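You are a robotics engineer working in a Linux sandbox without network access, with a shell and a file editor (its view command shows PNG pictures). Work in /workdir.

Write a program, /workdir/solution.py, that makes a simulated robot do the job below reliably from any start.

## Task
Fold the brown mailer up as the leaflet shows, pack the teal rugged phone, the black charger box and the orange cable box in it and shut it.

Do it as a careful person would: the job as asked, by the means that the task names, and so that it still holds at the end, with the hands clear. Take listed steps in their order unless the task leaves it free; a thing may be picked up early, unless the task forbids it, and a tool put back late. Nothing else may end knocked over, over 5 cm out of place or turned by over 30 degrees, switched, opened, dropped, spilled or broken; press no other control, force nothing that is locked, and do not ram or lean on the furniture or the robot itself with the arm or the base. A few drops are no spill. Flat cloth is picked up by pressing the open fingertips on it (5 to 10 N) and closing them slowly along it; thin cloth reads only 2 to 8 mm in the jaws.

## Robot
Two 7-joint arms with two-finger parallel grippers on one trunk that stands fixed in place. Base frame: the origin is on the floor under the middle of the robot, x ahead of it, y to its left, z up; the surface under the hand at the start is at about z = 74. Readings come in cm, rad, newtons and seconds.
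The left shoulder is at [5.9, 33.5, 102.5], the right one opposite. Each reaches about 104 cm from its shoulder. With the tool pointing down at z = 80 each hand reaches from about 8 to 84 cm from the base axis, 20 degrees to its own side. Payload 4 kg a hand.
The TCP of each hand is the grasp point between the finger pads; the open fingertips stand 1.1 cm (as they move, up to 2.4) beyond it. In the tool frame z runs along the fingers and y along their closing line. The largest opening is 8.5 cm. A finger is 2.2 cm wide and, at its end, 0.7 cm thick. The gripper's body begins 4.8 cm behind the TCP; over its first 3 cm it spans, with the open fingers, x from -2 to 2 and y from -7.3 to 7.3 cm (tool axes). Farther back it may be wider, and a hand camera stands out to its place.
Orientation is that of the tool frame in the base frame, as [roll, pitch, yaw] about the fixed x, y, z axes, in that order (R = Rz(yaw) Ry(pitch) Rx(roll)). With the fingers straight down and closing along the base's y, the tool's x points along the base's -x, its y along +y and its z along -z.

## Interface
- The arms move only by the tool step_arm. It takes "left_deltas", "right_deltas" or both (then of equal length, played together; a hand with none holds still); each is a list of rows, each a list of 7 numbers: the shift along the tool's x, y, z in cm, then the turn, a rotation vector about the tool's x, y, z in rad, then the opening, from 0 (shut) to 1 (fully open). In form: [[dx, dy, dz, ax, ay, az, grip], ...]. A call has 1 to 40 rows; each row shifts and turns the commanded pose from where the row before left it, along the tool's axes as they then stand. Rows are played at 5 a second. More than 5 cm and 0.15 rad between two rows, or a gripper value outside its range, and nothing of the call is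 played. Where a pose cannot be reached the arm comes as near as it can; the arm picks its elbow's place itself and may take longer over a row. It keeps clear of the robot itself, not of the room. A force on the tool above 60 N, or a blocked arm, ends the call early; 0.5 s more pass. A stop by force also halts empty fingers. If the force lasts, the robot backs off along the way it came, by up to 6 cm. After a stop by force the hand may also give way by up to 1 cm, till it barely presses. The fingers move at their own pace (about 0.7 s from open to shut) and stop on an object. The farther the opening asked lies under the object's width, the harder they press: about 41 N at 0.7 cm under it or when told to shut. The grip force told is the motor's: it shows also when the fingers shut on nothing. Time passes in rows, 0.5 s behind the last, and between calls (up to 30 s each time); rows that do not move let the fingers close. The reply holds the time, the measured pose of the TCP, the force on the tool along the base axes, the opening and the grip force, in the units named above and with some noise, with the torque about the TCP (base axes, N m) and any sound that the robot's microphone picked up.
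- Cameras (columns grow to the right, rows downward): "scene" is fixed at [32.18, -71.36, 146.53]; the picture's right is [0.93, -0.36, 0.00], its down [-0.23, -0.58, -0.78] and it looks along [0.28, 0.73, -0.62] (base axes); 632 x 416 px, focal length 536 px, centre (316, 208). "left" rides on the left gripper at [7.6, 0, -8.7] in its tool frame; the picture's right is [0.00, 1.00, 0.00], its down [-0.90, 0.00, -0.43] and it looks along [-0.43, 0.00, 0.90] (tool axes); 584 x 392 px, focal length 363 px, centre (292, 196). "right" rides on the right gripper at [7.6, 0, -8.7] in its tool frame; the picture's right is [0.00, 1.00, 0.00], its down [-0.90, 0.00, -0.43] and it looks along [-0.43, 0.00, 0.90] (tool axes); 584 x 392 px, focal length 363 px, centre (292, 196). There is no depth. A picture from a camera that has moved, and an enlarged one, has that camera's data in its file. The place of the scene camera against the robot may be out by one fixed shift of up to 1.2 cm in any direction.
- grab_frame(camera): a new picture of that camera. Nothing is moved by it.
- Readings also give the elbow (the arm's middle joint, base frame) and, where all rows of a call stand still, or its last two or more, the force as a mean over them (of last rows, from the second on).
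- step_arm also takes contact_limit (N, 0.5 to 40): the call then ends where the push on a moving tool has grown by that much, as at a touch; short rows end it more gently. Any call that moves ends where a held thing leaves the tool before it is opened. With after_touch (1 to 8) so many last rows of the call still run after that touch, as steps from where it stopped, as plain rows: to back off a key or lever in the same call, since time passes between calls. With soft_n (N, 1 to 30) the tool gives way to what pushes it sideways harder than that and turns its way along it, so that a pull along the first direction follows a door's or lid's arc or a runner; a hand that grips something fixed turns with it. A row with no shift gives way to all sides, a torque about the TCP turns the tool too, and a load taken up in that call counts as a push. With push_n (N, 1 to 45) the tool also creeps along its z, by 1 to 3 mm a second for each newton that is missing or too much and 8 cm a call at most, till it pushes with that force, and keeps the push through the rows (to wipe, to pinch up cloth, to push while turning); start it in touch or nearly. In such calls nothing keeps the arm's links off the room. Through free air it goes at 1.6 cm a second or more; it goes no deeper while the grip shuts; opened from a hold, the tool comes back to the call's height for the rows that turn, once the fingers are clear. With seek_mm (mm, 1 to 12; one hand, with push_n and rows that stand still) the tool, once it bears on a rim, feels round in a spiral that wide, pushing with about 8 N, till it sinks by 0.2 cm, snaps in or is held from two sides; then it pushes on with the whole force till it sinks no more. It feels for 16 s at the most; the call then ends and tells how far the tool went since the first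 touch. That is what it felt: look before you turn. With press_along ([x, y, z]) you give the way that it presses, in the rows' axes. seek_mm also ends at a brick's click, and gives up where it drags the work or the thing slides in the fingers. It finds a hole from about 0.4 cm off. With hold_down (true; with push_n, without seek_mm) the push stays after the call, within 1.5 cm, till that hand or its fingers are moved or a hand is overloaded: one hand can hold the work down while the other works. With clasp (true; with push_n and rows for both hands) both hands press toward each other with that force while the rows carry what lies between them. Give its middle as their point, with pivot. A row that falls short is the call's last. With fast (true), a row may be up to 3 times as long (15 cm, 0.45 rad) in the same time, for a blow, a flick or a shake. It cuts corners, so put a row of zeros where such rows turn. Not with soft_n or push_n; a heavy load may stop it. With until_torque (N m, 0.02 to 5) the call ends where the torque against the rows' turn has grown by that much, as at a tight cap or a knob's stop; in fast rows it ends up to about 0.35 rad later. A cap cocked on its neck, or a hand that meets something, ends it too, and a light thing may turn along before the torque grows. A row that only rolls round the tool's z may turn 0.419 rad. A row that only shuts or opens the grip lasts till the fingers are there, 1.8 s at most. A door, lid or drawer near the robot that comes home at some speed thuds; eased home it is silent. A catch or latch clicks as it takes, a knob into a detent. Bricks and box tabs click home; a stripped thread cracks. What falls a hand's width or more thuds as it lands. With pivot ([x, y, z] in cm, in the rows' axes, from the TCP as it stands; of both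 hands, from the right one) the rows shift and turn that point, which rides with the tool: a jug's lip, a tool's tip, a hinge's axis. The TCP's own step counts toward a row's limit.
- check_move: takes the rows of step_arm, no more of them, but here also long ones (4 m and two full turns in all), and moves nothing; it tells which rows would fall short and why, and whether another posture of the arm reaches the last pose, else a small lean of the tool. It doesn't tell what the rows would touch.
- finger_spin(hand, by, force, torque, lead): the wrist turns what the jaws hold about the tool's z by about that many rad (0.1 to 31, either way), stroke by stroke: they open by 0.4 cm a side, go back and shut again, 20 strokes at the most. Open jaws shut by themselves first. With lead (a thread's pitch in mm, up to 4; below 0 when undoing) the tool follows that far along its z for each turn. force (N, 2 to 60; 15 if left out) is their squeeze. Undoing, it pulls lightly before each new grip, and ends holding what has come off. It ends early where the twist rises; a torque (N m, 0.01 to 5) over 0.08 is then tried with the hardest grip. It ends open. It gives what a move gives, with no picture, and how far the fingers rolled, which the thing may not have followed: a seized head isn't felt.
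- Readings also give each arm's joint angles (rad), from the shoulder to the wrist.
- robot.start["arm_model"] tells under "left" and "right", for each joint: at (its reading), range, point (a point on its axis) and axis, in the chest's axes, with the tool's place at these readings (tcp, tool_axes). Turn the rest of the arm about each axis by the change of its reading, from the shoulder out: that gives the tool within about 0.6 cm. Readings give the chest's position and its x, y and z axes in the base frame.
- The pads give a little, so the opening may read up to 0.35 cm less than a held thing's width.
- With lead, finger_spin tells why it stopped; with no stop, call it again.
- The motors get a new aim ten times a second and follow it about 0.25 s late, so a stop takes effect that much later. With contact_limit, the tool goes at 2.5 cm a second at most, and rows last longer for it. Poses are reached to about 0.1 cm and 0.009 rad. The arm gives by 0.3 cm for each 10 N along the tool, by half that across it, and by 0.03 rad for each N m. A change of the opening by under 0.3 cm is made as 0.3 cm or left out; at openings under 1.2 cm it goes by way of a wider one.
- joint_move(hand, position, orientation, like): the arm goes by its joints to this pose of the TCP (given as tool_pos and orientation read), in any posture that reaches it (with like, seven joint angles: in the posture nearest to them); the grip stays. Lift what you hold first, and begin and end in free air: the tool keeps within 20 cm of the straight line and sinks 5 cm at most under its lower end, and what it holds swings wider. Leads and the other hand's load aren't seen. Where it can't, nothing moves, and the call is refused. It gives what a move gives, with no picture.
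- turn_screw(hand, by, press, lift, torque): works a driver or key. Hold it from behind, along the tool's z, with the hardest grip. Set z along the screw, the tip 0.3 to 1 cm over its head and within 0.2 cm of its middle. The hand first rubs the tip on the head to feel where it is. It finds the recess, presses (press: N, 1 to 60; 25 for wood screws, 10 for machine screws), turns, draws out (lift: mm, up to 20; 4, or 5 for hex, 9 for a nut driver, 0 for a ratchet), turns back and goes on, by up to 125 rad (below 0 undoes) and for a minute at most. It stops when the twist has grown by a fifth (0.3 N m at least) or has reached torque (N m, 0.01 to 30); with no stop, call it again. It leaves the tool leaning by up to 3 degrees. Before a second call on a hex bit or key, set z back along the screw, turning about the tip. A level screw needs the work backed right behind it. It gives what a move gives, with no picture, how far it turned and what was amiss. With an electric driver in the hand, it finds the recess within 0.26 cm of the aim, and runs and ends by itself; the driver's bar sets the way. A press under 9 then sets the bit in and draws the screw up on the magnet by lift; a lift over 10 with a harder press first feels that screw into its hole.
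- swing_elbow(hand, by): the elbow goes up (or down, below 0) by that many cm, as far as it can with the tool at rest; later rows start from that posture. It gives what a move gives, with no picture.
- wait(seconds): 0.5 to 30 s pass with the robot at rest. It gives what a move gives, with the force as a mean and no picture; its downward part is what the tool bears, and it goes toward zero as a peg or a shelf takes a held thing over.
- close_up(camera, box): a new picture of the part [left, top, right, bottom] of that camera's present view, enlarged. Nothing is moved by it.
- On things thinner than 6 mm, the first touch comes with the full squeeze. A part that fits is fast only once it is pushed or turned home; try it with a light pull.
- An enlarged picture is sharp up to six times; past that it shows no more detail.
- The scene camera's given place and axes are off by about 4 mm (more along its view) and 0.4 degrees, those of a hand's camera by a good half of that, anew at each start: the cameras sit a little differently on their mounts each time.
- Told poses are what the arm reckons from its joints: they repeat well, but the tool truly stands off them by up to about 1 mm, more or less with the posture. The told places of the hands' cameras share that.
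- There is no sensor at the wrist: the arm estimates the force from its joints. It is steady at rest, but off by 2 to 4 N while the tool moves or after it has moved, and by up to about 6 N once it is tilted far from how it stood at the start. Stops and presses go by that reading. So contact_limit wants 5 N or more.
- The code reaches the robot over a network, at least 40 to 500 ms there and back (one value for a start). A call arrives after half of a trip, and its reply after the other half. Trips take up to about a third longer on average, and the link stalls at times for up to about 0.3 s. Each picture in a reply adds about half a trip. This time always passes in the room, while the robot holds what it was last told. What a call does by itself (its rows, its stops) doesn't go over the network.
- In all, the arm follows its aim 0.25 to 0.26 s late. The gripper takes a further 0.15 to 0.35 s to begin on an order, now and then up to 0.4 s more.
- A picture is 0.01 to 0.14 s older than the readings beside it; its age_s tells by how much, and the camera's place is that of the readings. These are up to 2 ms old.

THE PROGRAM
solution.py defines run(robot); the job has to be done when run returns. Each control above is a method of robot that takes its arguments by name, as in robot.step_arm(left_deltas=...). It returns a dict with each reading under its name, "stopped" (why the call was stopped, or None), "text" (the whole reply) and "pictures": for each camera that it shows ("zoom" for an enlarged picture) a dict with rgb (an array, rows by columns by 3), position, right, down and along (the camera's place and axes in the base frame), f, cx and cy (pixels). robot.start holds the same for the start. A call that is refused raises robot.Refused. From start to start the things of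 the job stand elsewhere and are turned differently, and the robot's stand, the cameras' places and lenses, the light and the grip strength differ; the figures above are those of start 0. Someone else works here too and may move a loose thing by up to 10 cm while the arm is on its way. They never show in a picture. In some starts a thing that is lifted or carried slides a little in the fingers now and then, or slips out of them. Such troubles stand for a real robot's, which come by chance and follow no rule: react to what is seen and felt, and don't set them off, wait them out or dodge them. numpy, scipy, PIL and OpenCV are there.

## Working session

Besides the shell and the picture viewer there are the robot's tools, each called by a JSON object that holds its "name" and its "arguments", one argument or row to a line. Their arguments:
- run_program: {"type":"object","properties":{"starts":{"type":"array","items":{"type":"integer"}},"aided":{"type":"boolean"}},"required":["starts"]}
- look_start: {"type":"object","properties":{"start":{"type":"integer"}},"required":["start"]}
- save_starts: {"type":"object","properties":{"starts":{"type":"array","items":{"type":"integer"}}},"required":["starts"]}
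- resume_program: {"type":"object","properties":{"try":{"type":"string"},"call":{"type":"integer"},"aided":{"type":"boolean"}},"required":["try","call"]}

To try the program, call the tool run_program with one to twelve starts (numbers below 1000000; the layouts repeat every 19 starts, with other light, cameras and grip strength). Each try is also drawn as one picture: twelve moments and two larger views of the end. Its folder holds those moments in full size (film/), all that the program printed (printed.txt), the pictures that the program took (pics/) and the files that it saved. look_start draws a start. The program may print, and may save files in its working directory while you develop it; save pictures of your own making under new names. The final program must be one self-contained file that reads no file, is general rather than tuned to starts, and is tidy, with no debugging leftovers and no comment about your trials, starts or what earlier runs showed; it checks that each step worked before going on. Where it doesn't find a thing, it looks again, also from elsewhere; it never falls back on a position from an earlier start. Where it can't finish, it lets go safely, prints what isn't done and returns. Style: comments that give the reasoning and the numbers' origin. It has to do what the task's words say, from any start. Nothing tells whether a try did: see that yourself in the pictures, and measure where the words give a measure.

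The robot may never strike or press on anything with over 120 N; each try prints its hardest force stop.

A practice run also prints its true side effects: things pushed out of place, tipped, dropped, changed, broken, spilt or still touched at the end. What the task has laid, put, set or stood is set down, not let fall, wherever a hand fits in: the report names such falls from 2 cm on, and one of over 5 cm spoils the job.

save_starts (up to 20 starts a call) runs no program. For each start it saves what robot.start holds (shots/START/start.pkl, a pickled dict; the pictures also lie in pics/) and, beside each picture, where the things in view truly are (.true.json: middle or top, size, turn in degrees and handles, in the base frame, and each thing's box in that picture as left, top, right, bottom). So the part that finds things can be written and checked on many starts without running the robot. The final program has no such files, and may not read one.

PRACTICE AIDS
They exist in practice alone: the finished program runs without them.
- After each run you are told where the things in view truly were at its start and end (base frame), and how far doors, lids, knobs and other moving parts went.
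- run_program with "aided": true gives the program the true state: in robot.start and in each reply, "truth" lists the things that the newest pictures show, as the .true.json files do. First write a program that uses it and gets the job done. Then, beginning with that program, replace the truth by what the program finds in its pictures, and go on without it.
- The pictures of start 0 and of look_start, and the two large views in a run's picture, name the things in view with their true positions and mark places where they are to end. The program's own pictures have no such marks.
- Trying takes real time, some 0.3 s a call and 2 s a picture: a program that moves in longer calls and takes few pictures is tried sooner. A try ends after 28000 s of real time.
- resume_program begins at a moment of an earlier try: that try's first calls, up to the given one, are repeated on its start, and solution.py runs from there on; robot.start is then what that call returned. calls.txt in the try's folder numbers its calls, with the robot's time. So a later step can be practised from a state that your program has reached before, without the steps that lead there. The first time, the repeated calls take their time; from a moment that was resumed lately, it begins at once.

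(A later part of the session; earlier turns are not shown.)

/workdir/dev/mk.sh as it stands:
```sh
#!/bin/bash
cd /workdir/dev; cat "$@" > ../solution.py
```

{"name": "resume_program", "arguments": {
  "try": "047_start29",
  "call": 61,
  "aided": true
}}

```text
start 29: the program ran to its end; ended at 390 s after 222 calls; force stops 0; side effects: none; picture: runs/048_start29/film.png
truly, at the start (base frame, cm): brown mailer middle [52.5, 14.4, 74.1], turned 150.0 degrees; teal rugged phone middle [65.9, 36.0, 74.8], turned 46.0 degrees; brown mailer inside top [52.3, 14.1, 74.3], turned 150.0 degrees; black charger box middle [69.8, -15.9, 75.3], turned -175.0 degrees; orange cable box middle [43.6, -23.2, 74.9], turned -140.0 degrees; brown mailer left lid wing middle [53.1, -6.7, 74.1], turned to 0.0 degrees (shut 90.0, open 0.0); brown mailer tuck flap middle [39.3, -8.5, 74.1], turned to -0.0 degrees (shut 90.0, open 0.0); brown mailer lid middle [43.6, -1.1, 74.1], turned to -0.0 degrees (shut 90.0, open 0.0); brown mailer left back ear middle [58.6, 0.6, 74.1], turned to 0.0 degrees (shut 90.0, open 0.0); brown mailer right front ear middle [46.5, 28.2, 74.1], turned to -0.0 degrees (shut 90.0, open 0.0); brown mailer right outer wall middle [41.3, 20.9, 74.1], turned to -0.0 degrees (shut 90.0, open 0.0); brown mailer front wall middle [57.0, 22.2, 74.1], turned to 0.0 degrees (shut 90.0, open 0.0); brown mailer right wall top middle [38.3, 22.7, 74.1], turned to 0.0 degrees (shut 90.0, open 0.0); brown mailer back wall middle [48.0, 6.6, 74.1], turned to -0.0 degrees (shut 90.0, open 0.0); brown mailer right inner wall middle [35.3, 24.4, 74.1], turned to 0.0 degrees (shut 90.0, open 0.0); brown mailer right back ear middle [37.6, 12.7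, 74.1], turned to -0.0 degrees (shut 90.0, open 0.0)
truly, at the end (base frame, cm): brown mailer middle [43.0, 11.1, 74.1], turned -84.0 degrees; teal rugged phone middle [65.9, 36.0, 74.8], turned 46.0 degrees; brown mailer inside top [43.4, 11.1, 74.3], turned -84.0 degrees; black charger box middle [69.8, -15.9, 75.3], turned -175.0 degrees; orange cable box middle [43.6, -23.2, 74.9], turned -140.0 degrees; brown mailer front wall middle [34.0, 10.2, 74.2], turned to 0.1 degrees (shut 90.0, open 0.0); brown mailer back wall middle [52.0, 12.0, 74.2], turned to 0.0 degrees (shut 90.0, open 0.0); brown mailer right front ear middle [35.3, -1.9, 74.2], turned to 0.2 degrees (shut 90.0, open 0.0); brown mailer left outer wall middle [41.7, 24.0, 74.2], turned to 0.0 degrees (shut 90.0, open 0.0); brown mailer left back ear middle [50.7, 24.0, 74.2], turned to 0.4 degrees (shut 90.0, open 0.0); brown mailer left wall top middle [41.4, 27.5, 74.2], turned to -0.0 degrees (shut 90.0, open 0.0); brown mailer right outer wall middle [44.3, -1.9, 74.2], turned to 0.0 degrees (shut 90.0, open 0.0); brown mailer left front ear middle [32.9, 22.3, 74.2], turned to 0.6 degrees (shut 90.0, open 0.0); brown mailer lid middle [60.8, 12.8, 74.2], turned to -0.0 degrees (shut 90.0, open 0.0); brown mailer right wall top middle [44.6, -5.3, 74.2], turned to -0.0 degrees (shut 90.0, open 0.0); brown mailer left inner wall middle [41.0, 30.9, 74.2], turned to 0.0 degrees (shut 90.0, open 0.0)
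truly, parts that move: brown mailer left lid wing turns from 90 (shut) to 0 (open) degrees: 0 at the start, 0 to 0.1 on the way, 0.1 at the end; brown mailer tuck flap turns from 90 (shut) to 0 (open) degrees: -0 at the start, -0 to 0.3 on the way, 0.3 at the end; brown mailer lid turns from 90 (shut) to 0 (open) degrees: -0 at the start, -0.1 to -0 on the way, -0 at the end; brown mailer left back ear turns from 90 (shut) to 0 (open) degrees: 0 at the start, 0 to 0.5 on the way, 0.4 at the end; brown mailer right front ear turns from 90 (shut) to 0 (open) degrees: -0 at the start, -0 to 0.3 on the way, 0.2 at the end; brown mailer right outer wall turns from 90 (shut) to 0 (open) degrees: -0 at the start, -0 to -0 on the way, 0 at the end; brown mailer front wall turns from 90 (shut) to 0 (open) degrees: 0 at the start, -0.3 to 7.7 on the way, 0.1 at the end; brown mailer right wall top turns from 90 (shut) to 0 (open) degrees: 0 at the start, -0.1 to 0 on the way, -0 at the end
```

```bash
cd /workdir; grep -v '^   \|^#' runs/048_start29/log.txt | cut -c1-200
```

```text
X base ok[-17.  -1.] ok[-16.  -1.] ok[-16.  -1.] ok[-18.  -2.] ok[-17.  -2.] 46.9 front=0
X slow ok[-16.  -1.] ok[-16.  -2.] ok[-16.  -2.] ok[-17.  -2.] ok[-17.  -4.] 46.3 front=0
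X y0 ok[-17.  -2.] ok[-16.  -4.] ok[-17.  -2.] ok[-18.  -2.] ok[-18.  -2.] 45.6 front=0
X corner ok[-16.  -1.] ok[-17.   0.] ok[-17.  -3.] ok[-20.  -1.] ok[-18.  -1.] 45.1 front=0
X upright ok[-18.  -2.] ok[-18.  -2.] ok[-18.  -1.] ok[-19.  -1.] ok[-19.  -2.] 44.4 front=0
X ov1 ok[-13.  -4.] ok[-11.  -2.] ok[-14.  -3.] ok[-12.  -2.] ok[-13.  -3.] 43.6 front=0
```

```bash
cd /workdir && for s in 5 6; do grep -B4 "no longer" runs/044_start$s/log.txt | cut -c1-110; done; grep -h "hover" runs/04[47]_start*/log.txt | awk '{print $2,$3,$4}' | sed 's/ r / /' | awk '{q=$2; sub("q","",q); n[$1]++; if(q<0.75) l[$1]=l[$1]" "q} END{for(k in n) print k,n[k],l[k]}'; grep -h "look (" runs/04[47]_start*/log.txt | grep -o "q[01]\.[0-9]*" | sort | uniq -c | head -12
```

```text
   . 260 t563 mv<pick R[ 28.2 -11.8  14.1] F[0. 2. 2.] w6.71 
   hover black  q0.75 [-0.2 -0.1  0.2] [-0.1 -0.   0.5]
   . 262 t565 mv<pick R[ 28.4 -12.1   6.1] F[0. 2. 0.] w6.71 
   hover black  q0.00 [0. 0. 0.] [-7.3  5.  -5.5]
packing the black charger box: the black charger box is no longer where it was
   . 235 t501 jump<park L[-28.8  -0.5  23.9] F[ 2. -0. -2.] w0.00 
   . 236 t503 mv<grip L[-29.5  -0.4  25. ] F[0. 0. 0.] w8.53 
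   . 237 t510 mv<pick L[-22.    8.6  14.4] F[-1. -1. -1.] w8.53 
   hover teal r q0.22 [ 0.4 -1.2 -0.3] [-4.9 -0.9 -0.4]
packing the teal rugged phone: the teal rugged phone is no longer where it was
orange 48 
black 58  0.68 0.70 0.00 0.55 0.62 0.60 0.65 0.72 0.72 0.65 0.65 0.70 0.70 0.68
teal 51  0.22 0.60
      1 q0.77
      2 q0.78
      2 q0.79
      6 q0.80
      3 q0.81
     15 q0.82
     15 q0.83
     18 q0.84
     21 q0.85
     30 q0.86
     36 q0.87
     18 q0.88
```

```bash
cd /workdir && grep "hover black" runs/04[47]_start*/log.txt | awk '$5<"q0.70"' | cut -c6-100; cat off.py; cat hov.py
```

```text
044_start0/log.txt:   hover black  q0.85 [ 0.2 -0.  -0.2] [ 0.  -0.   0.4]
044_start0/log.txt:   hover black  q0.85 [ 0.1  0.  -0. ] [ 0.1 -0.   0.4]
044_start0/log.txt:   hover black  q0.68 [-0.1 -0.1 -0. ] [-0.2 -0.1 -0.9]
044_start0/log.txt:   hover black  q0.70 [ 0.  -0.  -0.1] [-0.2 -0.2 -1.1]
044_start12/log.txt:   hover black  q0.85 [ 0.  -0.1  0. ] [ 0.  -0.1  0.6]
044_start12/log.txt:   hover black  q0.85 [ 0.1 -0.  -0.1] [ 0.1 -0.1  0.4]
044_start13/log.txt:   hover black  q0.78 [-0. -0.  0.] [ 0.   0.1 -0.5]
044_start13/log.txt:   hover black  q0.85 [ 0.  -0.   0.2] [ 0.1  0.  -0.3]
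044_start15/log.txt:   hover black  q0.85 [ 0.   0.1 -0.8] [-0.1  0.1  0.1]
044_start15/log.txt:   hover black  q0.82 [-0.  -0.  -0.6] [-0.1  0.1 -0.5]
044_start17/log.txt:   hover black  q0.85 [-0.  -0.1  1. ] [-0.   0.   0.8]
044_start17/log.txt:   hover black  q0.85 [ 0.   0.  -0.2] [-0.   0.1  0.6]
044_start18/log.txt:   hover black  q0.85 [-0.  0. -2.] [-0.1  0.1 -0. ]
044_start18/log.txt:   hover black  q0.85 [-0.   0.  -0.5] [-0.1  0.1 -0.5]
044_start18/log.txt:   hover black  q0.82 [ 0.2  0.3 -1.1] [ 0.   0.1 -1.1]
044_start18/log.txt:   hover black  q0.85 [-0.   0.   0.7] [-0.   0.2 -0.5]
044_start2/log.txt:   hover black  q0.85 [-0.2  0.2  0.3] [-0.1  0.1 -0. ]
044_start2/log.txt:   hover black  q0.85 [0.  0.  0.1] [-0.1  0.1  0. ]
044_start3/log.txt:   hover black  q0.85 [ 0.1  0.  -2.3] [0.  0.  0.6]
044_start3/log.txt:   hover black  q0.78 [ 0.   0.  -0.5] [0.  0.  0.1]
044_start5/log.txt:   hover black  q0.75 [-0.2 -0.1  0.2] [-0.1 -0.   0.5]
044_start5/log.txt:   hover black  q0.00 [0. 0. 0.] [-7.3  5.  -5.5]
044_start5/log.txt:   hover black  q0.80 [-0.1 -0.2 -0.1] [-0.1 -0.1 -0.2]
044_start5/log.txt:   hover black  q0.80 [ 0.  -0.  -0.6] [-0.1 -0.1 -0.7]
044_start6/log.txt:   hover black  q0.75 [-0.2 -0.1 -0.1] [-0.3 -0.1  0.1]
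044_start6/log.txt:   hover black  q0.78 [ 0.  -0.  -0.3] [-0.2 -0.1 -0.2]
044_start9/log.txt:   hover black  q0.55 [-0.7 -1.2 18.1] [-0.5  0.3  0.4]
044_start9/log.txt:   hover black  q0.80 [ 0.5 -0.2  0.2] [-0.   0.1  0.6]
047_start19/log.txt:   hover black  q0.85 [ 0.   0.1 -0.1] None
047_start19/log.txt:   hover black  q0.85 [0.  0.  0.2] None
047_start20/log.txt:   hover black  q0.75 [-0.1 -0.1 -0.2] None
047_start20/log.txt:   hover black  q0.75 [ 0.1  0.  -0.8] None
047_start23/log.txt:   hover black  q0.62 [ 0.6 -0.2 -9.6] None
047_start23/log.txt:   hover black  q0.60 [-0.3  0.1 -1.4] None
047_start24/log.txt:   hover black  q0.65 [-0.2 -0.   0.5] None
047_start24/log.txt:   hover black  q0.75 [ 0.  -0.1  0.3] None
047_start25/log.txt:   hover black  q0.85 [-0.1 -0.1  0.8] None
047_start25/log.txt:   hover black  q0.78 [ 0.  -0.1 -1.1] None
047_start26/log.txt:   hover black  q0.72 [-0.  -0.2  0.2] None
047_start26/log.txt:   hover black  q0.72 [ 0.  -0.  -0.7] None
047_start26/log.txt:   hover black  q0.65 [ 0.  -0.1 -0.1] None
047_start26/log.txt:   hover black  q0.75 [ 0.   0.  -0.3] None
047_start27/log.txt:   hover black  q0.65 [ 0.1 -0.1 -0.4] None
047_start27/log.txt:   hover black  q0.70 [-0.  -0.  -0.4] None
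047_start29/log.txt:   hover black  q0.85 [-0.2  0.2 -1.3] None
047_start29/log.txt:   hover black  q0.85 [ 0.   0.  -0.1] None
047_start30/log.txt:   hover black  q0.70 [-0.  -0.1  1.3] None
047_start30/log.txt:   hover black  q0.78 [ 0.   0.  -0.8] None
047_start30/log.txt:   hover black  q0.85 [ 0.1 -0.  -1. ] None
047_start30/log.txt:   hover black  q0.85 [-0.  0. -0.] None
047_start31/log.txt:   hover black  q0.85 [ 0.1 -0.  -0.8] None
047_start31/log.txt:   hover black  q0.85 [ 0.  -0.  -0.1] None
047_start33/log.txt:   hover black  q0.68 [-0.2 -0.1  2.7] None
047_start33/log.txt:   hover black  q0.85 [ 0.  -0.  -0.2] None
047_start35/log.txt:   hover black  q0.85 [ 0.  -0.2  0.6] None
047_start35/log.txt:   hover black  q0.75 [-0.   0.   0.4] None
047_start35/log.txt:   hover black  q0.85 [ 0.2 -0.2  0.1] None
047_start35/log.txt:   hover black  q0.85 [-0.   0.   0.1] None
"""offline helpers for look pickles"""
import pickle,glob,sys,numpy as np,cv2
np.set_printoptions(precision=2,suppress=True,linewidth=220)
for f in('a_shapes','b_vision','c_motion','d_job'): exec(open(f'/workdir/src/{f}.py').read())
def load(f):
    d=pickle.load(open(f,'rb')); d['V']=[View(c,p,r,d['errors'][c]) for c,p,r in d['views']]; return d
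def overlay(d,things,out='/tmp/m.png',views=None,scale=1,cols=3):
    ims=[]
    for v,(c,p,r) in zip(d['V'],d['views']):
        im=np.ascontiguousarray(p['rgb']).copy(); im=(im*(0.6+0.4*v.open[...,None])).astype(np.uint8); im=cv2.resize(im,None,fx=scale,fy=scale,interpolation=cv2.INTER_CUBIC)
        for (shape,st),col in zip(things,[(0,255,0),(255,0,255),(255,255,0),(0,255,255)]*5):
            for s in shape.solids(st):
                px=(v.project(s[len(s)//2:] if shape is MAILER else s)[0]+.5)*scale-.5
                cv2.polylines(im,[np.int32(np.clip(px,-3000,3000)*16) if shape is MAILER else cv2.convexHull(np.int32(np.clip(px,-3000,3000)*16))],True,col,1,cv2.LINE_AA,4)
        c=np.zeros((int(416*scale),int(632*scale),3),np.uint8); h,w=min(im.shape[0],c.shape[0]),min(im.shape[1],c.shape[1]); c[:h,:w]=im[:h,:w]; ims.append(c)
    if views is not None: ims=[ims[i] for i in views]
    cols=min(cols,len(ims))
    while len(ims)%cols: ims.append(ims[0]*0)
    im=np.vstack([np.hstack(ims[i:i+cols]) for i in range(0,len(ims),cols)])
    if out: cv2.imwrite(out,im[...,::-1])
    return im
"""hover views of items from runs"""
exec(open('/workdir/off.py').read())
import json,re,os
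def hovers(pat='runs/03[7-9]_*'):
    for r in sorted(glob.glob(pat)):
        P=sorted(glob.glob(r+'/look*.pkl'))
        if not P: continue
        d=pickle.load(open(P[3 if len(P)>3 else 0],'rb')); seen=set()
        for f in sorted(glob.glob(r+'/pics/*t.json')):
            j=json.load(open(f))
            if 'position' not in j or not 92<j['position'][2]<101 or j['along'][2]>-.7: continue
            for it in(PHONE,CHARGER,CABLE):
                t=d['truth'].get(it.name)
                if t and np.hypot(*(np.array(j['position'][:2])-t['centre'][:2]))<12 and it not in seen:
                    seen.add(it); pic=dict(j,rgb=cv2.imread(f[:-4]+'png')[...,::-1].copy()); cam=f.split('_')[-1][:-5]
                    rd=dict(d['views'][0][2]); ax=np.array([j['right'],j['down'],j['along']]).T@np.array([[0,1,0],[-.9,0,-.43],[-.43,0,.9]]); U,_,Vt=np.linalg.svd(ax); ax=U@Vt
                    rd[cam+'_tool_pos']=np.array(j['position'])-ax@[7.6,0,-8.7]; rd[cam+'_orientation']=Rotation.from_matrix(ax).as_euler('xyz'); rd[cam+'_gripper_width']=it.width+2.5
                    yield r[5:],it,View(cam,pic,rd,d['errors'][cam]),pic,dict(x=t['centre'][0],y=t['centre'][1],yaw=t['yaw']),d
if __name__=='__main__':
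    T=[]
    for r,it,v,pic,st,d in hovers():
        s,q=fit([v],it,{**st,'x':st['x']+.7,'yaw':st['yaw']+3},reaches=(2.5,1.5,.7,.35)); 
        print(r,it.colour,'q%.2f'%q,np.round([s['x']-st['x'],s['y']-st['y'],s['yaw']-st['yaw']],1),end=' | ' if len(T)%2==0 else '\n')
        (u,w),dep=v.project(Frame(st).origin+Z); h=int(it.length*.62*v.f/dep); u=int(u); w=int(w)
        cut=lambda a:cv2.resize(np.ascontiguousarray(a[max(0,w-h):w+h,max(0,u-h):u+h]),(110,110),interpolation=cv2.INTER_AREA)
        T.append(np.vstack([cut(pic['rgb']),cut(np.uint8(255*np.dstack([v.colours[it.colour]]*3)))]))
    while len(T)%11: T.append(T[0]*0)
    cv2.imwrite('/tmp/m.png',np.vstack([np.hstack(T[i:i+11]) for i in range(0,len(T),11)])[...,::-1])
```

```bash
cd /workdir && wc -l src/*.py && cat mk.sh && cat src/a_shapes.py
```

```text
  147 src/a_shapes.py
  277 src/b_vision.py
  236 src/c_motion.py
  796 src/d_job.py
   93 src/dbg.py
    6 src/x1.py
   22 src/x2.py
   30 src/x3.py
   22 src/xr.py
 1629 total
#!/bin/bash
cd /workdir/src; cat a_shapes.py b_vision.py c_motion.py d_job.py "$@" > ../solution.py; python3 -m py_compile ../solution.py
"""Fold the brown mailer up, pack the phone and the two small boxes in it, and shut it.

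Lengths are in cm, angles in degrees, forces in N. Most moves are written in the mailer's own
frame: origin on the table under the middle of its floor, X to the right, Y towards the lid, Z up.
A side is -1 (left) or +1 (right). The mailer's place and the angles of its creases are found by
fitting a hinged model of the blank to its outline in the pictures.
"""
from copy import copy
from functools import partial
from typing import NamedTuple

import cv2
import numpy as np
from scipy.optimize import least_squares
from scipy.spatial.transform import Rotation

TABLE = 74.0
LEFT, RIGHT = -1, 1
NAME = {LEFT: 'left', RIGHT: 'right'}
X, Y, Z = np.eye(3)


class Snag(Exception):
    """A move or a step did not go as planned; the step may be tried again."""


class GiveUp(Exception):
    """The job can't be finished."""


def vec(*values):
    return np.array(values, float)


def unit(v):
    return np.asarray(v, float) / np.linalg.norm(v)


def turn(axis, degrees):
    return cv2.Rodrigues(np.radians(degrees) * np.asarray(axis, float))[0]


def wrap(angle, about=0.0):
    """The same angle, within half a turn of `about`."""
    return about + (angle - about + 180) % 360 - 180


def ramp(value, zero, one):
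    return np.clip((value - zero) / (one - zero), 0, 1)


# ---------------------------------------------------------------------------- the things' shapes

# The blank's measures, taken from pictures of it lying flat. Creases lie in the card's mid-plane.
CARD = 0.3
FLOOR_X, FLOOR_Y = 9.83, 5.91        # half the floor, to its creases
OUTER, TOP, INNER = 6.31, 0.66, 5.95  # the three strips of a side wall
FRONT, BACK, LID, FLAP = 6.15, 6.3, 11.44, 5.55
EAR_X, EAR = 9.48, 5.32              # an ear's crease and its length
WING_X = 8.7                         # a lid wing's crease


class Panel(NamedTuple):
    name: str
    parent: str
    crease: tuple   # a point of its crease, on the flat blank
    outward: tuple  # the way it extends from there
    outline: list   # convex, on the flat blank


def rectangle(x0, x1, y0, y1):
    return [(x0, y0), (x1, y0), (x1, y1), (x0, y1)]


def mailer_panels():
    lid, flap = FLOOR_Y + BACK, FLOOR_Y + BACK + LID
    top, inner = FLOOR_X + OUTER, FLOOR_X + OUTER + TOP
    end, tip = inner + INNER, flap + FLAP
    half_flap = [(8.1, flap), (8.1, tip - 2.0), (7.55, tip - 0.55), (6.1, tip)]
    panels = [
        Panel('floor', '', (0, 0), (0, 1), rectangle(-FLOOR_X, FLOOR_X, -FLOOR_Y, FLOOR_Y)),
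        Panel('front', 'floor', (0, -FLOOR_Y), (0, -1), rectangle(-EAR_X, EAR_X, -FLOOR_Y - FRONT, -FLOOR_Y)),
        Panel('back', 'floor', (0, FLOOR_Y), (0, 1), rectangle(-EAR_X, EAR_X, FLOOR_Y, lid)),
        Panel('lid', 'back', (0, lid), (0, 1), rectangle(-WING_X, WING_X, lid, flap)),
        Panel('flap', 'lid', (0, flap), (0, 1), half_flap + [(-x, y) for x, y in half_flap[::-1]])]
    ear = [(EAR_X, 6.1), (14.8, 6.1), (14.8, 10.3), (12.4, 11.75), (EAR_X, 11.8)]
    wing = [(WING_X, 12.45), (10.6, 13.25), (12.2, 14.8), (13.4, 16.5), (13.9, 17.7), (13.9, 21.05), (WING_X, 22.85)]
    strip = [(inner, -5.55), (end, -5.3), (end + 0.15, -4), (end + 0.15, 4), (end, 5.3), (inner, 5.55)]
    for s, side in NAME.items():
        for name, parent, x, f, outline in (
                ('outer', 'floor', FLOOR_X, 1, rectangle(FLOOR_X, top, -6, 6)),
                ('top', f'{side} outer', top, 1, rectangle(top, inner, -5.55, 5.55)),
                ('inner', f'{side} top', inner, 1, strip),
                ('front ear', 'front', EAR_X, -1, ear), ('back ear', 'back', EAR_X, 1, ear),
                ('wing', 'lid', WING_X, 1, wing)):
            panels.append(Panel(f'{side} {name}', parent, (s * x, 0), (s, 0), [(s * u, f * v) for u, v in outline]))
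    return panels


class Shape:
    """Slabs joined by creases. A state is a dict: x, y, z (over the table), yaw and the creases' angles."""

    def __init__(self, colour, panels, thickness):
        self.colour, self.panels = colour, panels
        self.corners, edges = [], []
        for i, panel in enumerate(panels):
            faces = [np.array([(*corner, z) for corner in panel.outline], float) for z in (0, thickness)]
            self.corners.append(np.vstack(faces))
            for face in faces:
                for a, b in zip(face, np.roll(face, -1, 0)):
                    n = int(np.linalg.norm(b - a) / 0.6)
                    edges += [(i, *(a + (b - a) * (k + 0.5) / n), *unit(b - a)) for k in range(n)]
        edges = np.array(edges)
        self.owner, self.edge_points, self.edge_ways = edges[:, 0].astype(int), edges[:, 1:4], edges[:, 4:]

    def placed(self, state):
        """Each panel's rotation and shift from the flat blank into the base frame."""
        frames = {'': (turn(Z, state['yaw']), vec(state['x'], state['y'], TABLE + state.get('z', 0)))}
        for panel in self.panels:
            R, t = frames[panel.parent]
            fold = turn((panel.outward[1], -panel.outward[0], 0), state.get(panel.name, 0))
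            crease = vec(*panel.crease, CARD / 2)
            frames[panel.name] = R @ fold, t + R @ (crease - fold @ crease)
        return [np.array(part) for part in zip(*list(frames.values())[1:])]

    def solids(self, state):
        return [corners @ R.T + t for corners, R, t in zip(self.corners, *self.placed(state))]

    def edges(self, state, along=0.0):
        """Points spread over all edges, moved `along` them."""
        R, t = self.placed(state)
        return np.einsum('nij,nj->ni', R[self.owner], self.edge_points + along * self.edge_ways) + t[self.owner]


class Item(Shape):
    def __init__(self, name, colour, width, length, height, held_at):
        outline = rectangle(-width / 2, width / 2, -length / 2, length / 2)
        super().__init__(colour, [Panel('body', '', (0, 0), (0, 1), outline)], height)
        self.name, self.width, self.length, self.height = name, width, length, height
        self.held_at = held_at  # the fingertips' height over its underside


MAILER = Shape('brown', mailer_panels(), CARD)
PHONE = Item('teal rugged phone', 'teal', 5.8, 12.8, 1.6, 0.6)
CHARGER = Item('black charger box', 'black', 4.2, 6.2, 2.6, 0.6)
CABLE = Item('orange cable box', 'orange', 4.0, 7.5, 1.8, 0.4)
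```

```bash
cd /workdir && cat src/b_vision.py
```

```text
# ------------------------------------------------------------------------------------- pictures

WRIST = 30.9  # behind the TCP, from the arm's model


def shoulder(side):
    return vec(5.9, -33.5 * side, 102.5)


def tool_pose(read, hand):
    return vec(*read[f'{hand}_tool_pos']), Rotation.from_euler('xyz', read[f'{hand}_orientation']).as_matrix()


def robot_balls(read):
    """Balls (x, y, z, radius) that cover both arms, to tell which pixels the robot hides."""
    balls = []
    for s, hand in NAME.items():
        p, R = tool_pose(read, hand)
        half = read[f'{hand}_gripper_width'] / 2
        tool = [(0, k * (half + y), z, r) for k in (-1, 1)
                for y, z, r in ((0.4, 1.3, 1.5), (0.4, -0.3, 1.5), (1.5, -2.5, 2.4))]
        tool += [(0, k * 4.3, -6, 3.4) for k in (-1, 1)] + [(0, 0, -z, 5) for z in range(10, 31, 4)]
        tool += [(7.6, 0, -8.7, 2.6), (4.5, 0, -17, 5.5), (-4.5, 0, -13.5, 3.8)]
        balls += [(*(p + R @ ball[:3]), ball[3]) for ball in tool]
        # The links are about 9 cm thick.
        joints = [shoulder(s), vec(*read[f'{hand}_elbow']), p - WRIST * R[:, 2]]
        balls += [(*q, 6.5) for a, b in zip(joints, joints[1:]) for q in np.linspace(a, b, 10)]
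    return np.array(balls)


class View:
    """One picture, sorted into colours, with the camera's place."""

    def __init__(self, camera, picture, read, error):
        self.camera, self.error = camera, error
        self.position = np.asarray(picture['position'], float)
        self.axes = np.array([picture[k] for k in ('right', 'down', 'along')], float)
        self.f, self.centre = picture['f'], vec(picture['cx'], picture['cy']) - 0.5
        rgb = np.asarray(picture['rgb'], np.float32)
        self.size = rgb.shape[1::-1]
        v, u = np.mgrid[2:self.size[1]:4, 2:self.size[0]:4]
        rays = np.dstack([u - self.centre[0], v - self.centre[1], np.full(u.shape, self.f)]) @ self.axes
        rays /= np.linalg.norm(rays, axis=2, keepdims=True)
        balls = robot_balls(read)
        offsets = balls[:, :3] - self.position
        tangents = (offsets ** 2).sum(1) - balls[:, 3] ** 2
        hidden = (rays @ offsets[tangents > 0].T > np.sqrt(tangents[tangents > 0])).any(2)
        self.open = cv2.resize(np.float32(~hidden), self.size, interpolation=cv2.INTER_NEAREST)

        # The grey table is the white reference, which takes out the light and the colour cast.
        spots = self.position + rays * ((TABLE - self.position[2]) / np.minimum(rays[..., 2:], -1e-3))
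        sample = rgb[v, u]
        grey = (np.ptp(sample, axis=2) < 0.2 * sample.max(2)) & (sample.max(2) > 50)
        table = grey & ~hidden & (abs(spots[..., 0] - 53) < 17) & (abs(spots[..., 1]) < 45)
        white = np.median(sample[table if table.sum() > 100 else grey], axis=0) if grey.any() else vec(160, 160, 160)
        rgb = rgb / np.float32(white)
        self.light = rgb.mean(2)
        # Warmth reads 0 on the table, 0.14 on the card, 0.3 or more on orange and -0.3 on teal, in sun
        # or shade; greenness tells teal (0.1) from blue (0). The 0.1 keeps grain from passing for colour.
        red, green, blue = np.moveaxis(rgb / (rgb.sum(2, keepdims=True) + 0.1), 2, 0)
        warmth = red - blue
        black = ramp(self.light, 0.5, 0.28) * ramp(warmth, 0.1, 0.05) * ramp(rgb[..., 1] - rgb[..., 0], 0.08, 0.05)
        self.colours = {
            'brown': ramp(warmth, 0.03, 0.11),
            'teal': ramp(warmth, -0.08, -0.16) * ramp(green - (red + blue) / 2, 0.015, 0.05),
            'orange': self.unlabelled(ramp(warmth, 0.19, 0.28)), 'black': self.unlabelled(black)}
        # The glossy boxes pale under the lamps and cast soft shadows, so their edges go by contrast alone.
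        self.contrasts = {**self.colours, 'orange': self.unlabelled(ramp(warmth, 0.04, 0.13)),
                          'black': self.unlabelled(2 * np.log(1.3 / np.clip(self.light + 0.1, 0, 1.3)))}

    def unlabelled(self, colour):
        """Fill in the print and the barcodes, which are under 2.2 cm wide."""
        distance = (self.position[2] - TABLE) / max(0.5, -self.axes[2, 2])
        size = 2 * int(1.1 * self.f / distance) + 1
        filled = cv2.morphologyEx(colour * self.open, cv2.MORPH_CLOSE, np.ones((size, size), np.uint8))
        return np.maximum(colour, filled)

    def project(self, points, error=None):
        """Pixels and depths. An error holds the camera's shift and turn in its own axes."""
        error = self.error if error is None else error
        d = ((points - self.position) @ self.axes.T - error[:3]) @ cv2.Rodrigues(np.radians(error[3:6]))[0]
        depth = np.maximum(d[..., 2], 1.0)
        return self.centre + self.f * d[..., :2] / depth[..., None], depth

    def at(self, image, pixels):
        """The image's values at these pixels; 0 beyond its border."""
        flat = np.float32(pixels).reshape(-1, 1, 2)
        parts = [cv2.remap(image, flat[i:i + 30000], None, cv2.INTER_LINEAR) for i in range(0, len(flat), 30000)]
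        return np.concatenate(parts).reshape(pixels.shape[:-1])

    def silhouette(self, solids, scale=1.0):
        image = np.zeros((int(self.size[1] * scale), int(self.size[0] * scale)), np.uint8)
        for pixels, depth in map(self.project, solids):
            if depth.min() > 2:
                cv2.fillConvexPoly(image, cv2.convexHull(np.int32(((pixels + 0.5) * scale - 0.5) * 16)), 1, shift=4)
        return image

    def without(self, solids):
        """The same view with these solids, and 2 px round them, counted as hidden."""
        view = copy(self)
        view.open = self.open * (1 - cv2.dilate(self.silhouette(solids), np.ones((5, 5), np.uint8)))
        return view

    def outline(self, shape, state, reach):
        """Pair the model's outline with the colour edges within `reach` cm of it.

        Returns the edge points' numbers, their outward normals and the pixels found, and how
        many points were in plain view."""
        pixels, depth = self.project(shape.edges(state))
        way = self.project(shape.edges(state, 0.05))[0] - pixels
        normal = way[:, ::-1] * (1, -1) / (np.linalg.norm(way, axis=1, keepdims=True) + 1e-9)
        drawn = np.float32(self.silhouette(shape.solids(state), 2))

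        def covered(step):
            return self.at(drawn, (pixels + step * normal) * 2 + 0.5) > 0.5

        normal[covered(2)] *= -1
        seen = np.minimum(self.at(self.open, pixels - 4 * normal), self.at(self.open, pixels + 4 * normal)) > 0.9
        keep = np.flatnonzero(seen & covered(-2) & ~covered(0.8) & ~covered(3) & ~covered(6))
        if len(keep) < 5:
            return keep[:0], normal[:0], pixels[:0], 0
        span = max(3.0, reach * self.f / np.median(depth[keep]))
        steps = np.arange(-span - 2, span + 2, 0.5)
        line = pixels[keep, None] + steps[:, None] * normal[keep, None]
        # Look for a drop from the colour (2 px inside) to none (2 px outside); prefer near ones.
        drop = cv2.filter2D(self.at(self.contrasts[shape.colour], line), -1, vec(1, 1, 1, 1, 0, -1, -1, -1, -1)[None] / 4)
        drop *= cv2.erode(self.at(self.open, line), np.ones((1, 9), np.uint8))
        drop /= np.maximum(1, cv2.dilate(drop, np.ones((1, 13), np.uint8)))
        best = (drop - 0.2 * (steps / span) ** 2).argmax(1)
        rows = np.flatnonzero(drop[np.arange(len(keep)), best] > 0.45)
        return keep[rows], normal[keep[rows]], line[rows, best[rows]], len(keep)


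# -------------------------------------------------------------------------------------- fitting

# How far the cameras may be off (shift, turn), as the robot's description gives it, and how far
# blur may move a colour edge outward or inward.
CAMERA_SPREAD = {'scene': vec(0.9, 0.9, 1.0, 0.4, 0.4, 0.4, 0.08), 'left': vec(*[0.25] * 6, 0.08),
                 'right': vec(*[0.25] * 6, 0.08)}


def fit(views, shape, start, creases=(), reaches=(1.5, 0.7, 0.35), calibrate=False):
    """Refine a state on the outline in all views. With `calibrate`, the cameras' errors too.

    Returns the state and the share of the visible outline that agrees with it."""
    keys = ['x', 'y', 'yaw', *creases]
    cameras = {view.camera: view.error for view in views} if calibrate else {}
    prior = np.concatenate([[start.get(k, 0) for k in keys], np.zeros(7 * len(cameras))])
    spread = np.concatenate([[3, 3, 15], [8] * len(creases), *[CAMERA_SPREAD[c] for c in cameras]])
    values = np.concatenate([prior[:len(keys)], *cameras.values()])

    def state_of(values):
        return {**start, **dict(zip(keys, values))}

    def misses(values):
        points = shape.edges(state_of(values))
        errors = dict(zip(cameras, values[len(keys):].reshape(-1, 7)))
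        result = []
        for view, (index, normal, found, _) in zip(views, pairs):
            error = errors.get(view.camera, view.error)
            pixels, depth = view.project(points[index], error)
            result.append(((pixels - found) * normal).sum(1) * depth / view.f + error[6])
        return np.concatenate(result)

    def residuals(values):
        # Cauchy loss, so that false edges pull little. Neighbouring points share their errors,
        # so each is trusted to 0.25 cm only, though they scatter by less than 0.1.
        miss = misses(values) / scale
        return np.concatenate([np.sign(miss) * np.sqrt(np.log1p(miss ** 2)) * scale / 0.25, (values - prior) / spread])

    for reach in reaches:
        pairs = [view.outline(shape, state_of(values), reach) for view in views]
        scale = reach / 3
        values = least_squares(residuals, values, method='lm', x_scale=spread, max_nfev=12 * len(values)).x
        for error, new in zip(cameras.values(), values[len(keys):].reshape(-1, 7)):
            error[:] = new
    return state_of(values), (abs(misses(values)) < 0.25).sum() / max(40, sum(pair[3] for pair in pairs))


def best_match(views, shape, states):
    """The state whose silhouette covers the most of the colour and the least of anything else.

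    The first one wins where the pictures tell them apart by less than 2 cm2."""
    scores = 2.0 * (np.arange(len(states)) == 0)
    gains = [cv2.resize((2 * view.colours[shape.colour] - 1) * view.open, None, fx=0.5, fy=0.5,
                        interpolation=cv2.INTER_AREA) for view in views]
    for i, state in enumerate(states):
        solids = shape.solids(state)
        for view, gain in zip(views, gains):
            pixel = 2 * view.project(solids[0][0])[1] / view.f
            scores[i] += (view.silhouette(solids, 0.5) * gain).sum() * pixel ** 2
    return states[int(scores.argmax())]


def coloured_share(views, shape, state):
    """How much of the shape shows its colour, in the view that has the most of it."""
    areas = [view.silhouette(shape.solids(state)) * view.open for view in views]
    return max((area * view.colours[shape.colour]).sum() / max(100, area.sum()) for view, area in zip(views, areas))


def plan_view(views, colour, xs, ys, height):
    """A map of the colour on a level plane, the mean of the views that see each spot, and their number."""
    spots = np.dstack([*np.meshgrid(xs, ys), np.full((len(ys), len(xs)), TABLE + height)])
    total, count = np.zeros((2, len(ys), len(xs)), np.float32)
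    for view in views:
        pixels = view.project(spots)[0]
        seen = view.at(view.open, pixels)
        total += seen * view.at(view.light if colour == 'light' else view.colours[colour], pixels)
        count += seen
    return total / np.maximum(count, 1e-3), count


def search_mailer(views, state, count=4):
    """The few places within reach where the mailer, folded as in `state`, lies most fully on brown."""
    solids = MAILER.solids({**state, 'x': 0, 'y': 0, 'yaw': 0})
    points = np.vstack([0.7 * s[:len(s) // 2] + 0.3 * s.mean(0) for s in solids] + [s.mean(0) for s in solids])
    # Whatever is seen of it has to be brown; a place that no camera sees earns nothing.
    gains = [(view.colours['brown'] - 0.75) * view.open for view in views]

    def best(xs, ys, yaw):
        shifts = np.stack([*np.meshgrid(xs, ys), np.zeros((len(ys), len(xs)))], -1).reshape(-1, 1, 3)
        spots = points @ turn(Z, yaw).T + shifts
        scores = sum(view.at(gain, view.project(spots)[0]).sum(1) for view, gain in zip(views, gains))
        return scores.max(), *shifts[scores.argmax(), 0, :2], yaw

    near = np.linspace(-2, 2, 5)
    rough = [best(np.arange(24, 72, 2.5), np.arange(-28, 29, 2.5), yaw) for yaw in range(-180, 180, 8)]
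    places = []
    for _, x, y, yaw in sorted((best(x + near, y + near, yaw) for _, x, y, yaw in rough), reverse=True):
        if all(abs(wrap(yaw - place['yaw'])) > 25 for place in places):
            places.append({**state, 'x': x, 'y': y, 'yaw': yaw})
    return places[:count]


def search_item(views, item, edge, count=5):
    """The few places on the table with the item's colour over its footprint and none round it."""
    xs, ys = np.arange(edge - 2, edge + 56, 0.5), np.arange(-60, 60, 0.5)
    colour, seen = plan_view(views, item.colour, xs, ys, item.height)
    seen = np.minimum(seen, 1)
    grid = np.stack(np.meshgrid(*[np.arange(-10, 10.1, 0.5)] * 2), -1)

    def mean(area, unseen):
        # A hidden spot counts half as much as a seen one, and as `unseen`.
        area, weight = np.float32(area), 0.5 + 0.5 * seen
        return cv2.filter2D(colour * seen + unseen * 0.5 * (1 - seen), -1, area) / cv2.filter2D(weight, -1, area)

    scores = []
    for yaw in range(0, 180, 10):
        beyond = (abs(grid @ turn(Z, yaw)[:2, :2]) - (item.width / 2, item.length / 2)).max(-1)
        # The phone is teal only round its screen: the rim is what counts.
        scores.append(mean((beyond < 0) & (beyond > -1), 0) - 2 * mean((beyond > 1.2) & (beyond < 3), 0.1))
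    scores, places = np.array(scores), []
    for _ in range(count):
        k, j, i = np.unravel_index(scores.argmax(), scores.shape)
        places.append({'x': xs[i], 'y': ys[j], 'yaw': 10 * k})
        scores[:, max(0, j - 10):j + 10, max(0, i - 10):i + 10] = -9
    return places


def find_table_edge(views, x_inside):
    """The table's near edge as (x at y = 0, slope in degrees): the first long step from light to
    dark on the way from `x_inside` towards the robot."""
    xs, ys = np.arange(8, x_inside, 0.25), np.arange(-40, 40, 1.0)
    light, count = plan_view(views, 'light', xs, ys, 0)
    light[count < 0.5] = np.nan
    step = np.nan_to_num(light[:, 4:] - light[:, :-4])
    slopes = np.arange(-6, 6.1, 0.5)
    scores = np.array([np.median([np.roll(row, int(round(y * np.tan(np.radians(slope)) / 0.25)))
                                  for y, row in zip(ys, step)], axis=0) for slope in slopes])
    strong = np.flatnonzero(scores.max(0) > 0.1)
    if not len(strong):
        return None
    scores[:, :max(0, strong[-1] - 8)] = 0
    k, i = np.unravel_index(cv2.blur(scores, (3, 3)).argmax(), scores.shape)
    return xs[i + 2], slopes[k]
```

```bash
cd /workdir && cat src/c_motion.py
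```

```text
# --------------------------------------------------------------------------------------- motion

OPENING = 8.5
# Joint angles, the same for both arms, with the elbow up and every joint far from its limits.
EASY_POSTURE = [-0.72, 0.46, -0.65, 1.65, -0.23, 1.18, -1.37]


def tip_reach(grip):
    """How far the fingertips stand beyond the TCP: they swing on 5.75 cm links, from 1.1 open to 2.4 shut."""
    return np.sqrt(5.75 ** 2 - (grip * OPENING / 2 - 0.57) ** 2) - 3.3


def aim(fingers, camera):
    """Tool axes with the fingers along one direction and the camera's side towards the other."""
    z = unit(fingers)
    x = unit(camera - z * (z @ camera))
    return np.column_stack([x, np.cross(z, x), z])


class Pose(NamedTuple):
    p: np.ndarray
    R: np.ndarray
    grip: float

    def shifted(self, by):
        return self._replace(p=self.p + by)

    def drawn_back(self, distance):
        return self.shifted(-distance * self.R[:, 2])


class Frame:
    """A thing's own axes, for writing poses in."""

    def __init__(self, state):
        self.origin, self.R = vec(state['x'], state['y'], TABLE), turn(Z, state['yaw'])

    def tip(self, point, R, grip=0.0):
        """The pose with the middle of the fingertips at `point`."""
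        return Pose(self.origin + self.R @ (point - R[:, 2] * tip_reach(grip)), self.R @ R, grip)

    def pad(self, point, R, grip, side):
        """The pose with the lower edge of one pad at `point`: that of the finger towards `side`."""
        return self.tip(point - R[:, 1] * np.sign(R[:, 1] @ side) * grip * OPENING / 2, R, grip)

    def local(self, point):
        return self.R.T @ (point - self.origin)


class Crease:
    """A crease through `point`; unbent, its panel runs along `flat` and its inner face looks along `inner`."""

    def __init__(self, point, flat, inner=Z):
        self.point, self.flat, self.inner = np.asarray(point, float), np.asarray(flat, float), inner

    def along(self, angle):
        return self.flat * np.cos(np.radians(angle)) + self.inner * np.sin(np.radians(angle))

    def normal(self, angle):
        return self.along(angle + 90)

    def at(self, angle, radius, out=CARD / 2):
        """A point on the panel's outer face, or `out` from its mid-plane."""
        return self.point + radius * self.along(angle) - out * self.normal(angle)

    def next(self, angle, length):
        """The crease at the panel's far end."""
        return Crease(self.at(angle, length, 0), self.along(angle), self.normal(angle))


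class Link:
    """The robot, with its latest readings and what its microphone has heard."""

    def __init__(self, robot):
        self.robot, self.read, self.heard = robot, robot.start, ''

    def call(self, control, **arguments):
        try:
            reply = getattr(self.robot, control)(**arguments)
        except self.robot.Refused as refusal:
            raise Snag(f'{control} was refused: {refusal}')
        if 'left_tool_pos' in reply:
            self.read = reply
        self.heard += reply.get('heard') or ''
        return reply


class Hand:
    def __init__(self, link, side):
        self.link, self.side, self.name = link, side, NAME[side]
        self.pose = Pose(*tool_pose(link.read, self.name), min(1.0, self.width / OPENING))
        self.shoulder = shoulder(side)
        self.load = None  # the item it carries

    @property
    def width(self):
        return self.link.read[f'{self.name}_gripper_width']

    @property
    def force(self):
        return vec(*self.link.read[f'{self.name}_ft_force'])

    @property
    def tip(self):
        p, R = tool_pose(self.link.read, self.name)
        return p + R[:, 2] * tip_reach(min(1.0, self.width / OPENING))

    def sync(self):
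        """Take the measured pose as the commanded one; exact only where nothing presses on the tool."""
        self.pose = Pose(*tool_pose(self.link.read, self.name), self.pose.grip)

    def rows(self, poses):
        """This hand's argument to step_arm, with a row for each pose."""
        rows = [[*a.R.T @ (b.p - a.p), *Rotation.from_matrix(a.R.T @ b.R).as_rotvec(), b.grip]
                for a, b in zip([self.pose, *poses], poses)]
        return {f'{self.name}_deltas': np.array(rows).tolist()}

    def play(self, poses, **options):
        reply = self.link.call('step_arm', **self.rows(poses), **options)
        self.pose = poses[-1]
        if reply['stopped'] or 'push_n' in options:
            self.sync()
        return reply['stopped']

    def move(self, *goals, step=4.5, hold=0.0, **options):
        """Go through the poses on straight lines, `step` cm a row at most, and stay `hold` seconds.

        Returns whether a contact_limit ended the move."""
        poses = []
        for a, b in zip([self.pose, *goals], goals):
            spin = Rotation.from_matrix(a.R.T @ b.R).as_rotvec()
            n = int(max(np.linalg.norm(b.p - a.p) / step, np.linalg.norm(spin) / 0.14) - 1e-6) + 1
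            poses += [Pose(a.p + (b.p - a.p) * t, a.R @ Rotation.from_rotvec(spin * t).as_matrix(), b.grip)
                      for t in np.arange(1, n + 1) / n]
        poses += poses[-1:] * round(5 * hold)
        for _ in range(len(poses) // 40 + 4):
            rows, poses = poses[:40], poses[40:]
            stopped = self.play(rows, **options)
            if self.load and self.width < self.load.width - 0.5:
                item, self.load = self.load, None
                raise Snag(f'the {item.name} slipped out')
            if stopped and 'left the tool' in stopped:
                # Card that brushes both pads counts as held. Go on from the nearest row.
                nearest = int(np.argmin([np.linalg.norm(row.p - self.pose.p) for row in rows]))
                poses = rows[nearest:] + poses
            elif stopped and 'contact_limit' in options:
                return True
            elif stopped:
                raise Snag(f'the {self.name} hand was stopped: {stopped}')
            if not poses:
                break
        # The arm gives about 1 cm under the hardest push used here.
        if np.linalg.norm(tool_pose(self.link.read, self.name)[0] - goals[-1].p) > 2.0:
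            self.sync()
            raise Snag(f'the {self.name} hand fell short')
        return False

    def travel(self, *goals):
        """Like move, for long ways through free air: the wrist rolls the way that never points
        the camera at the shoulder, where the last joint has its stop."""
        poses = []
        for a, b in zip([self.pose, *goals], goals):
            (lean_a, heading_a), (lean_b, heading_b) = self.attitude(a), self.attitude(b)
            n = int((abs(heading_b - heading_a) + np.degrees(np.linalg.norm(lean_b - lean_a))) / 7.5
                    + np.linalg.norm(b.p - a.p) / 6) + 1
            for t in np.arange(1, n + 1) / n:
                upright = aim(-Z, turn(Z, heading_a + t * (heading_b - heading_a)) @ X)
                lean = Rotation.from_rotvec(lean_a + t * (lean_b - lean_a)).as_matrix()
                poses.append(Pose(a.p + t * (b.p - a.p), lean @ upright, b.grip))
        self.move(*poses, step=4.9, hold=0.2)
        self.sync()

    def away(self, point):
        """The heading from the shoulder to a point."""
        x, y, _ = point - self.shoulder
        return np.degrees(np.arctan2(y, x))

    def within_reach(self, pose):
        """The pose, leant about the fingertips until the wrist is 26 to 71 cm from the shoulder (the
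        arm spans 24 to 73). It pitches rather than rolls, which keeps the pads upright."""
        reach = tip_reach(pose.grip)
        tip = pose.p + reach * pose.R[:, 2]

        def cost(lean):
            span = np.linalg.norm(tip - (reach + WRIST) * leant(*lean)[:, 2] - self.shoulder)
            return abs(lean[0]) + 3 * abs(lean[1]) + 30 * max(0, 26 - span, span - 71)

        def leant(pitch, roll):
            return pose.R @ turn(Y, pitch) @ turn(X, roll)

        R = leant(*min(((pitch, roll) for pitch in range(-24, 11, 2) for roll in range(-4, 5, 2)), key=cost))
        return Pose(tip - reach * R[:, 2], R, pose.grip)

    def attitude(self, pose):
        """The tool's lean from straight down, and the camera's heading with that lean taken out."""
        axis = np.cross(-Z, pose.R[:, 2])
        lean = axis / (np.linalg.norm(axis) + 1e-12) * np.arctan2(np.linalg.norm(axis), -pose.R[2, 2])
        x = Rotation.from_rotvec(-lean).apply(pose.R[:, 0])
        return lean, wrap(np.degrees(np.arctan2(x[1], x[0])), self.away(pose.p))

    def grip(self, grip, hold=0.6):
        self.move(self.pose._replace(grip=grip), hold=hold)

    def pinch(self):
        """Shut the fingers on one layer of card."""
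        self.grip(0.0)
        if not 0.15 < self.width < 0.7:
            raise Snag(f'the {self.name} hand did not get hold of the card')

    def lower(self, depth, limit=6.0, step=0.25):
        """Go down gently until something is touched; tell whether it was."""
        return self.move(self.pose.shifted(-depth * Z), step=step, contact_limit=limit)

    def press(self, force, seconds=0.6, along=-Z, **options):
        stopped = self.play([self.pose] * round(5 * seconds), push_n=force,
                            press_along=(self.pose.R.T @ along).tolist(), **options)
        if stopped:
            raise Snag(f'the {self.name} hand was stopped: {stopped}')

    def lift_off(self, way):
        """End a press. The commanded pose has crept up to 2 cm into the work, so it is taken anew in the air."""
        self.play([self.pose.shifted(way * t) for t in (0.25, 0.5, 0.75, 1)])
        self.sync()

    def hold_down(self, force, along=-Z):
        """Keep pressing after the call. The arm yields away from its shoulder, which would drag the
        work along with a quarter of the force; pressing that much inward makes up for it."""
        self.press(force, along=unit(along - 0.25 * turn(Z, self.away(self.pose.p)) @ X), hold_down=True)

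    def jump(self, pose):
        """Go by the joints into the easy posture: rows let the elbow and wrist drift, this resets them."""
        self.link.call('joint_move', hand=self.name, position=pose.p.tolist(),
                       orientation=Rotation.from_matrix(pose.R).as_euler('xyz').tolist(), like=EASY_POSTURE)
        self.sync()
```

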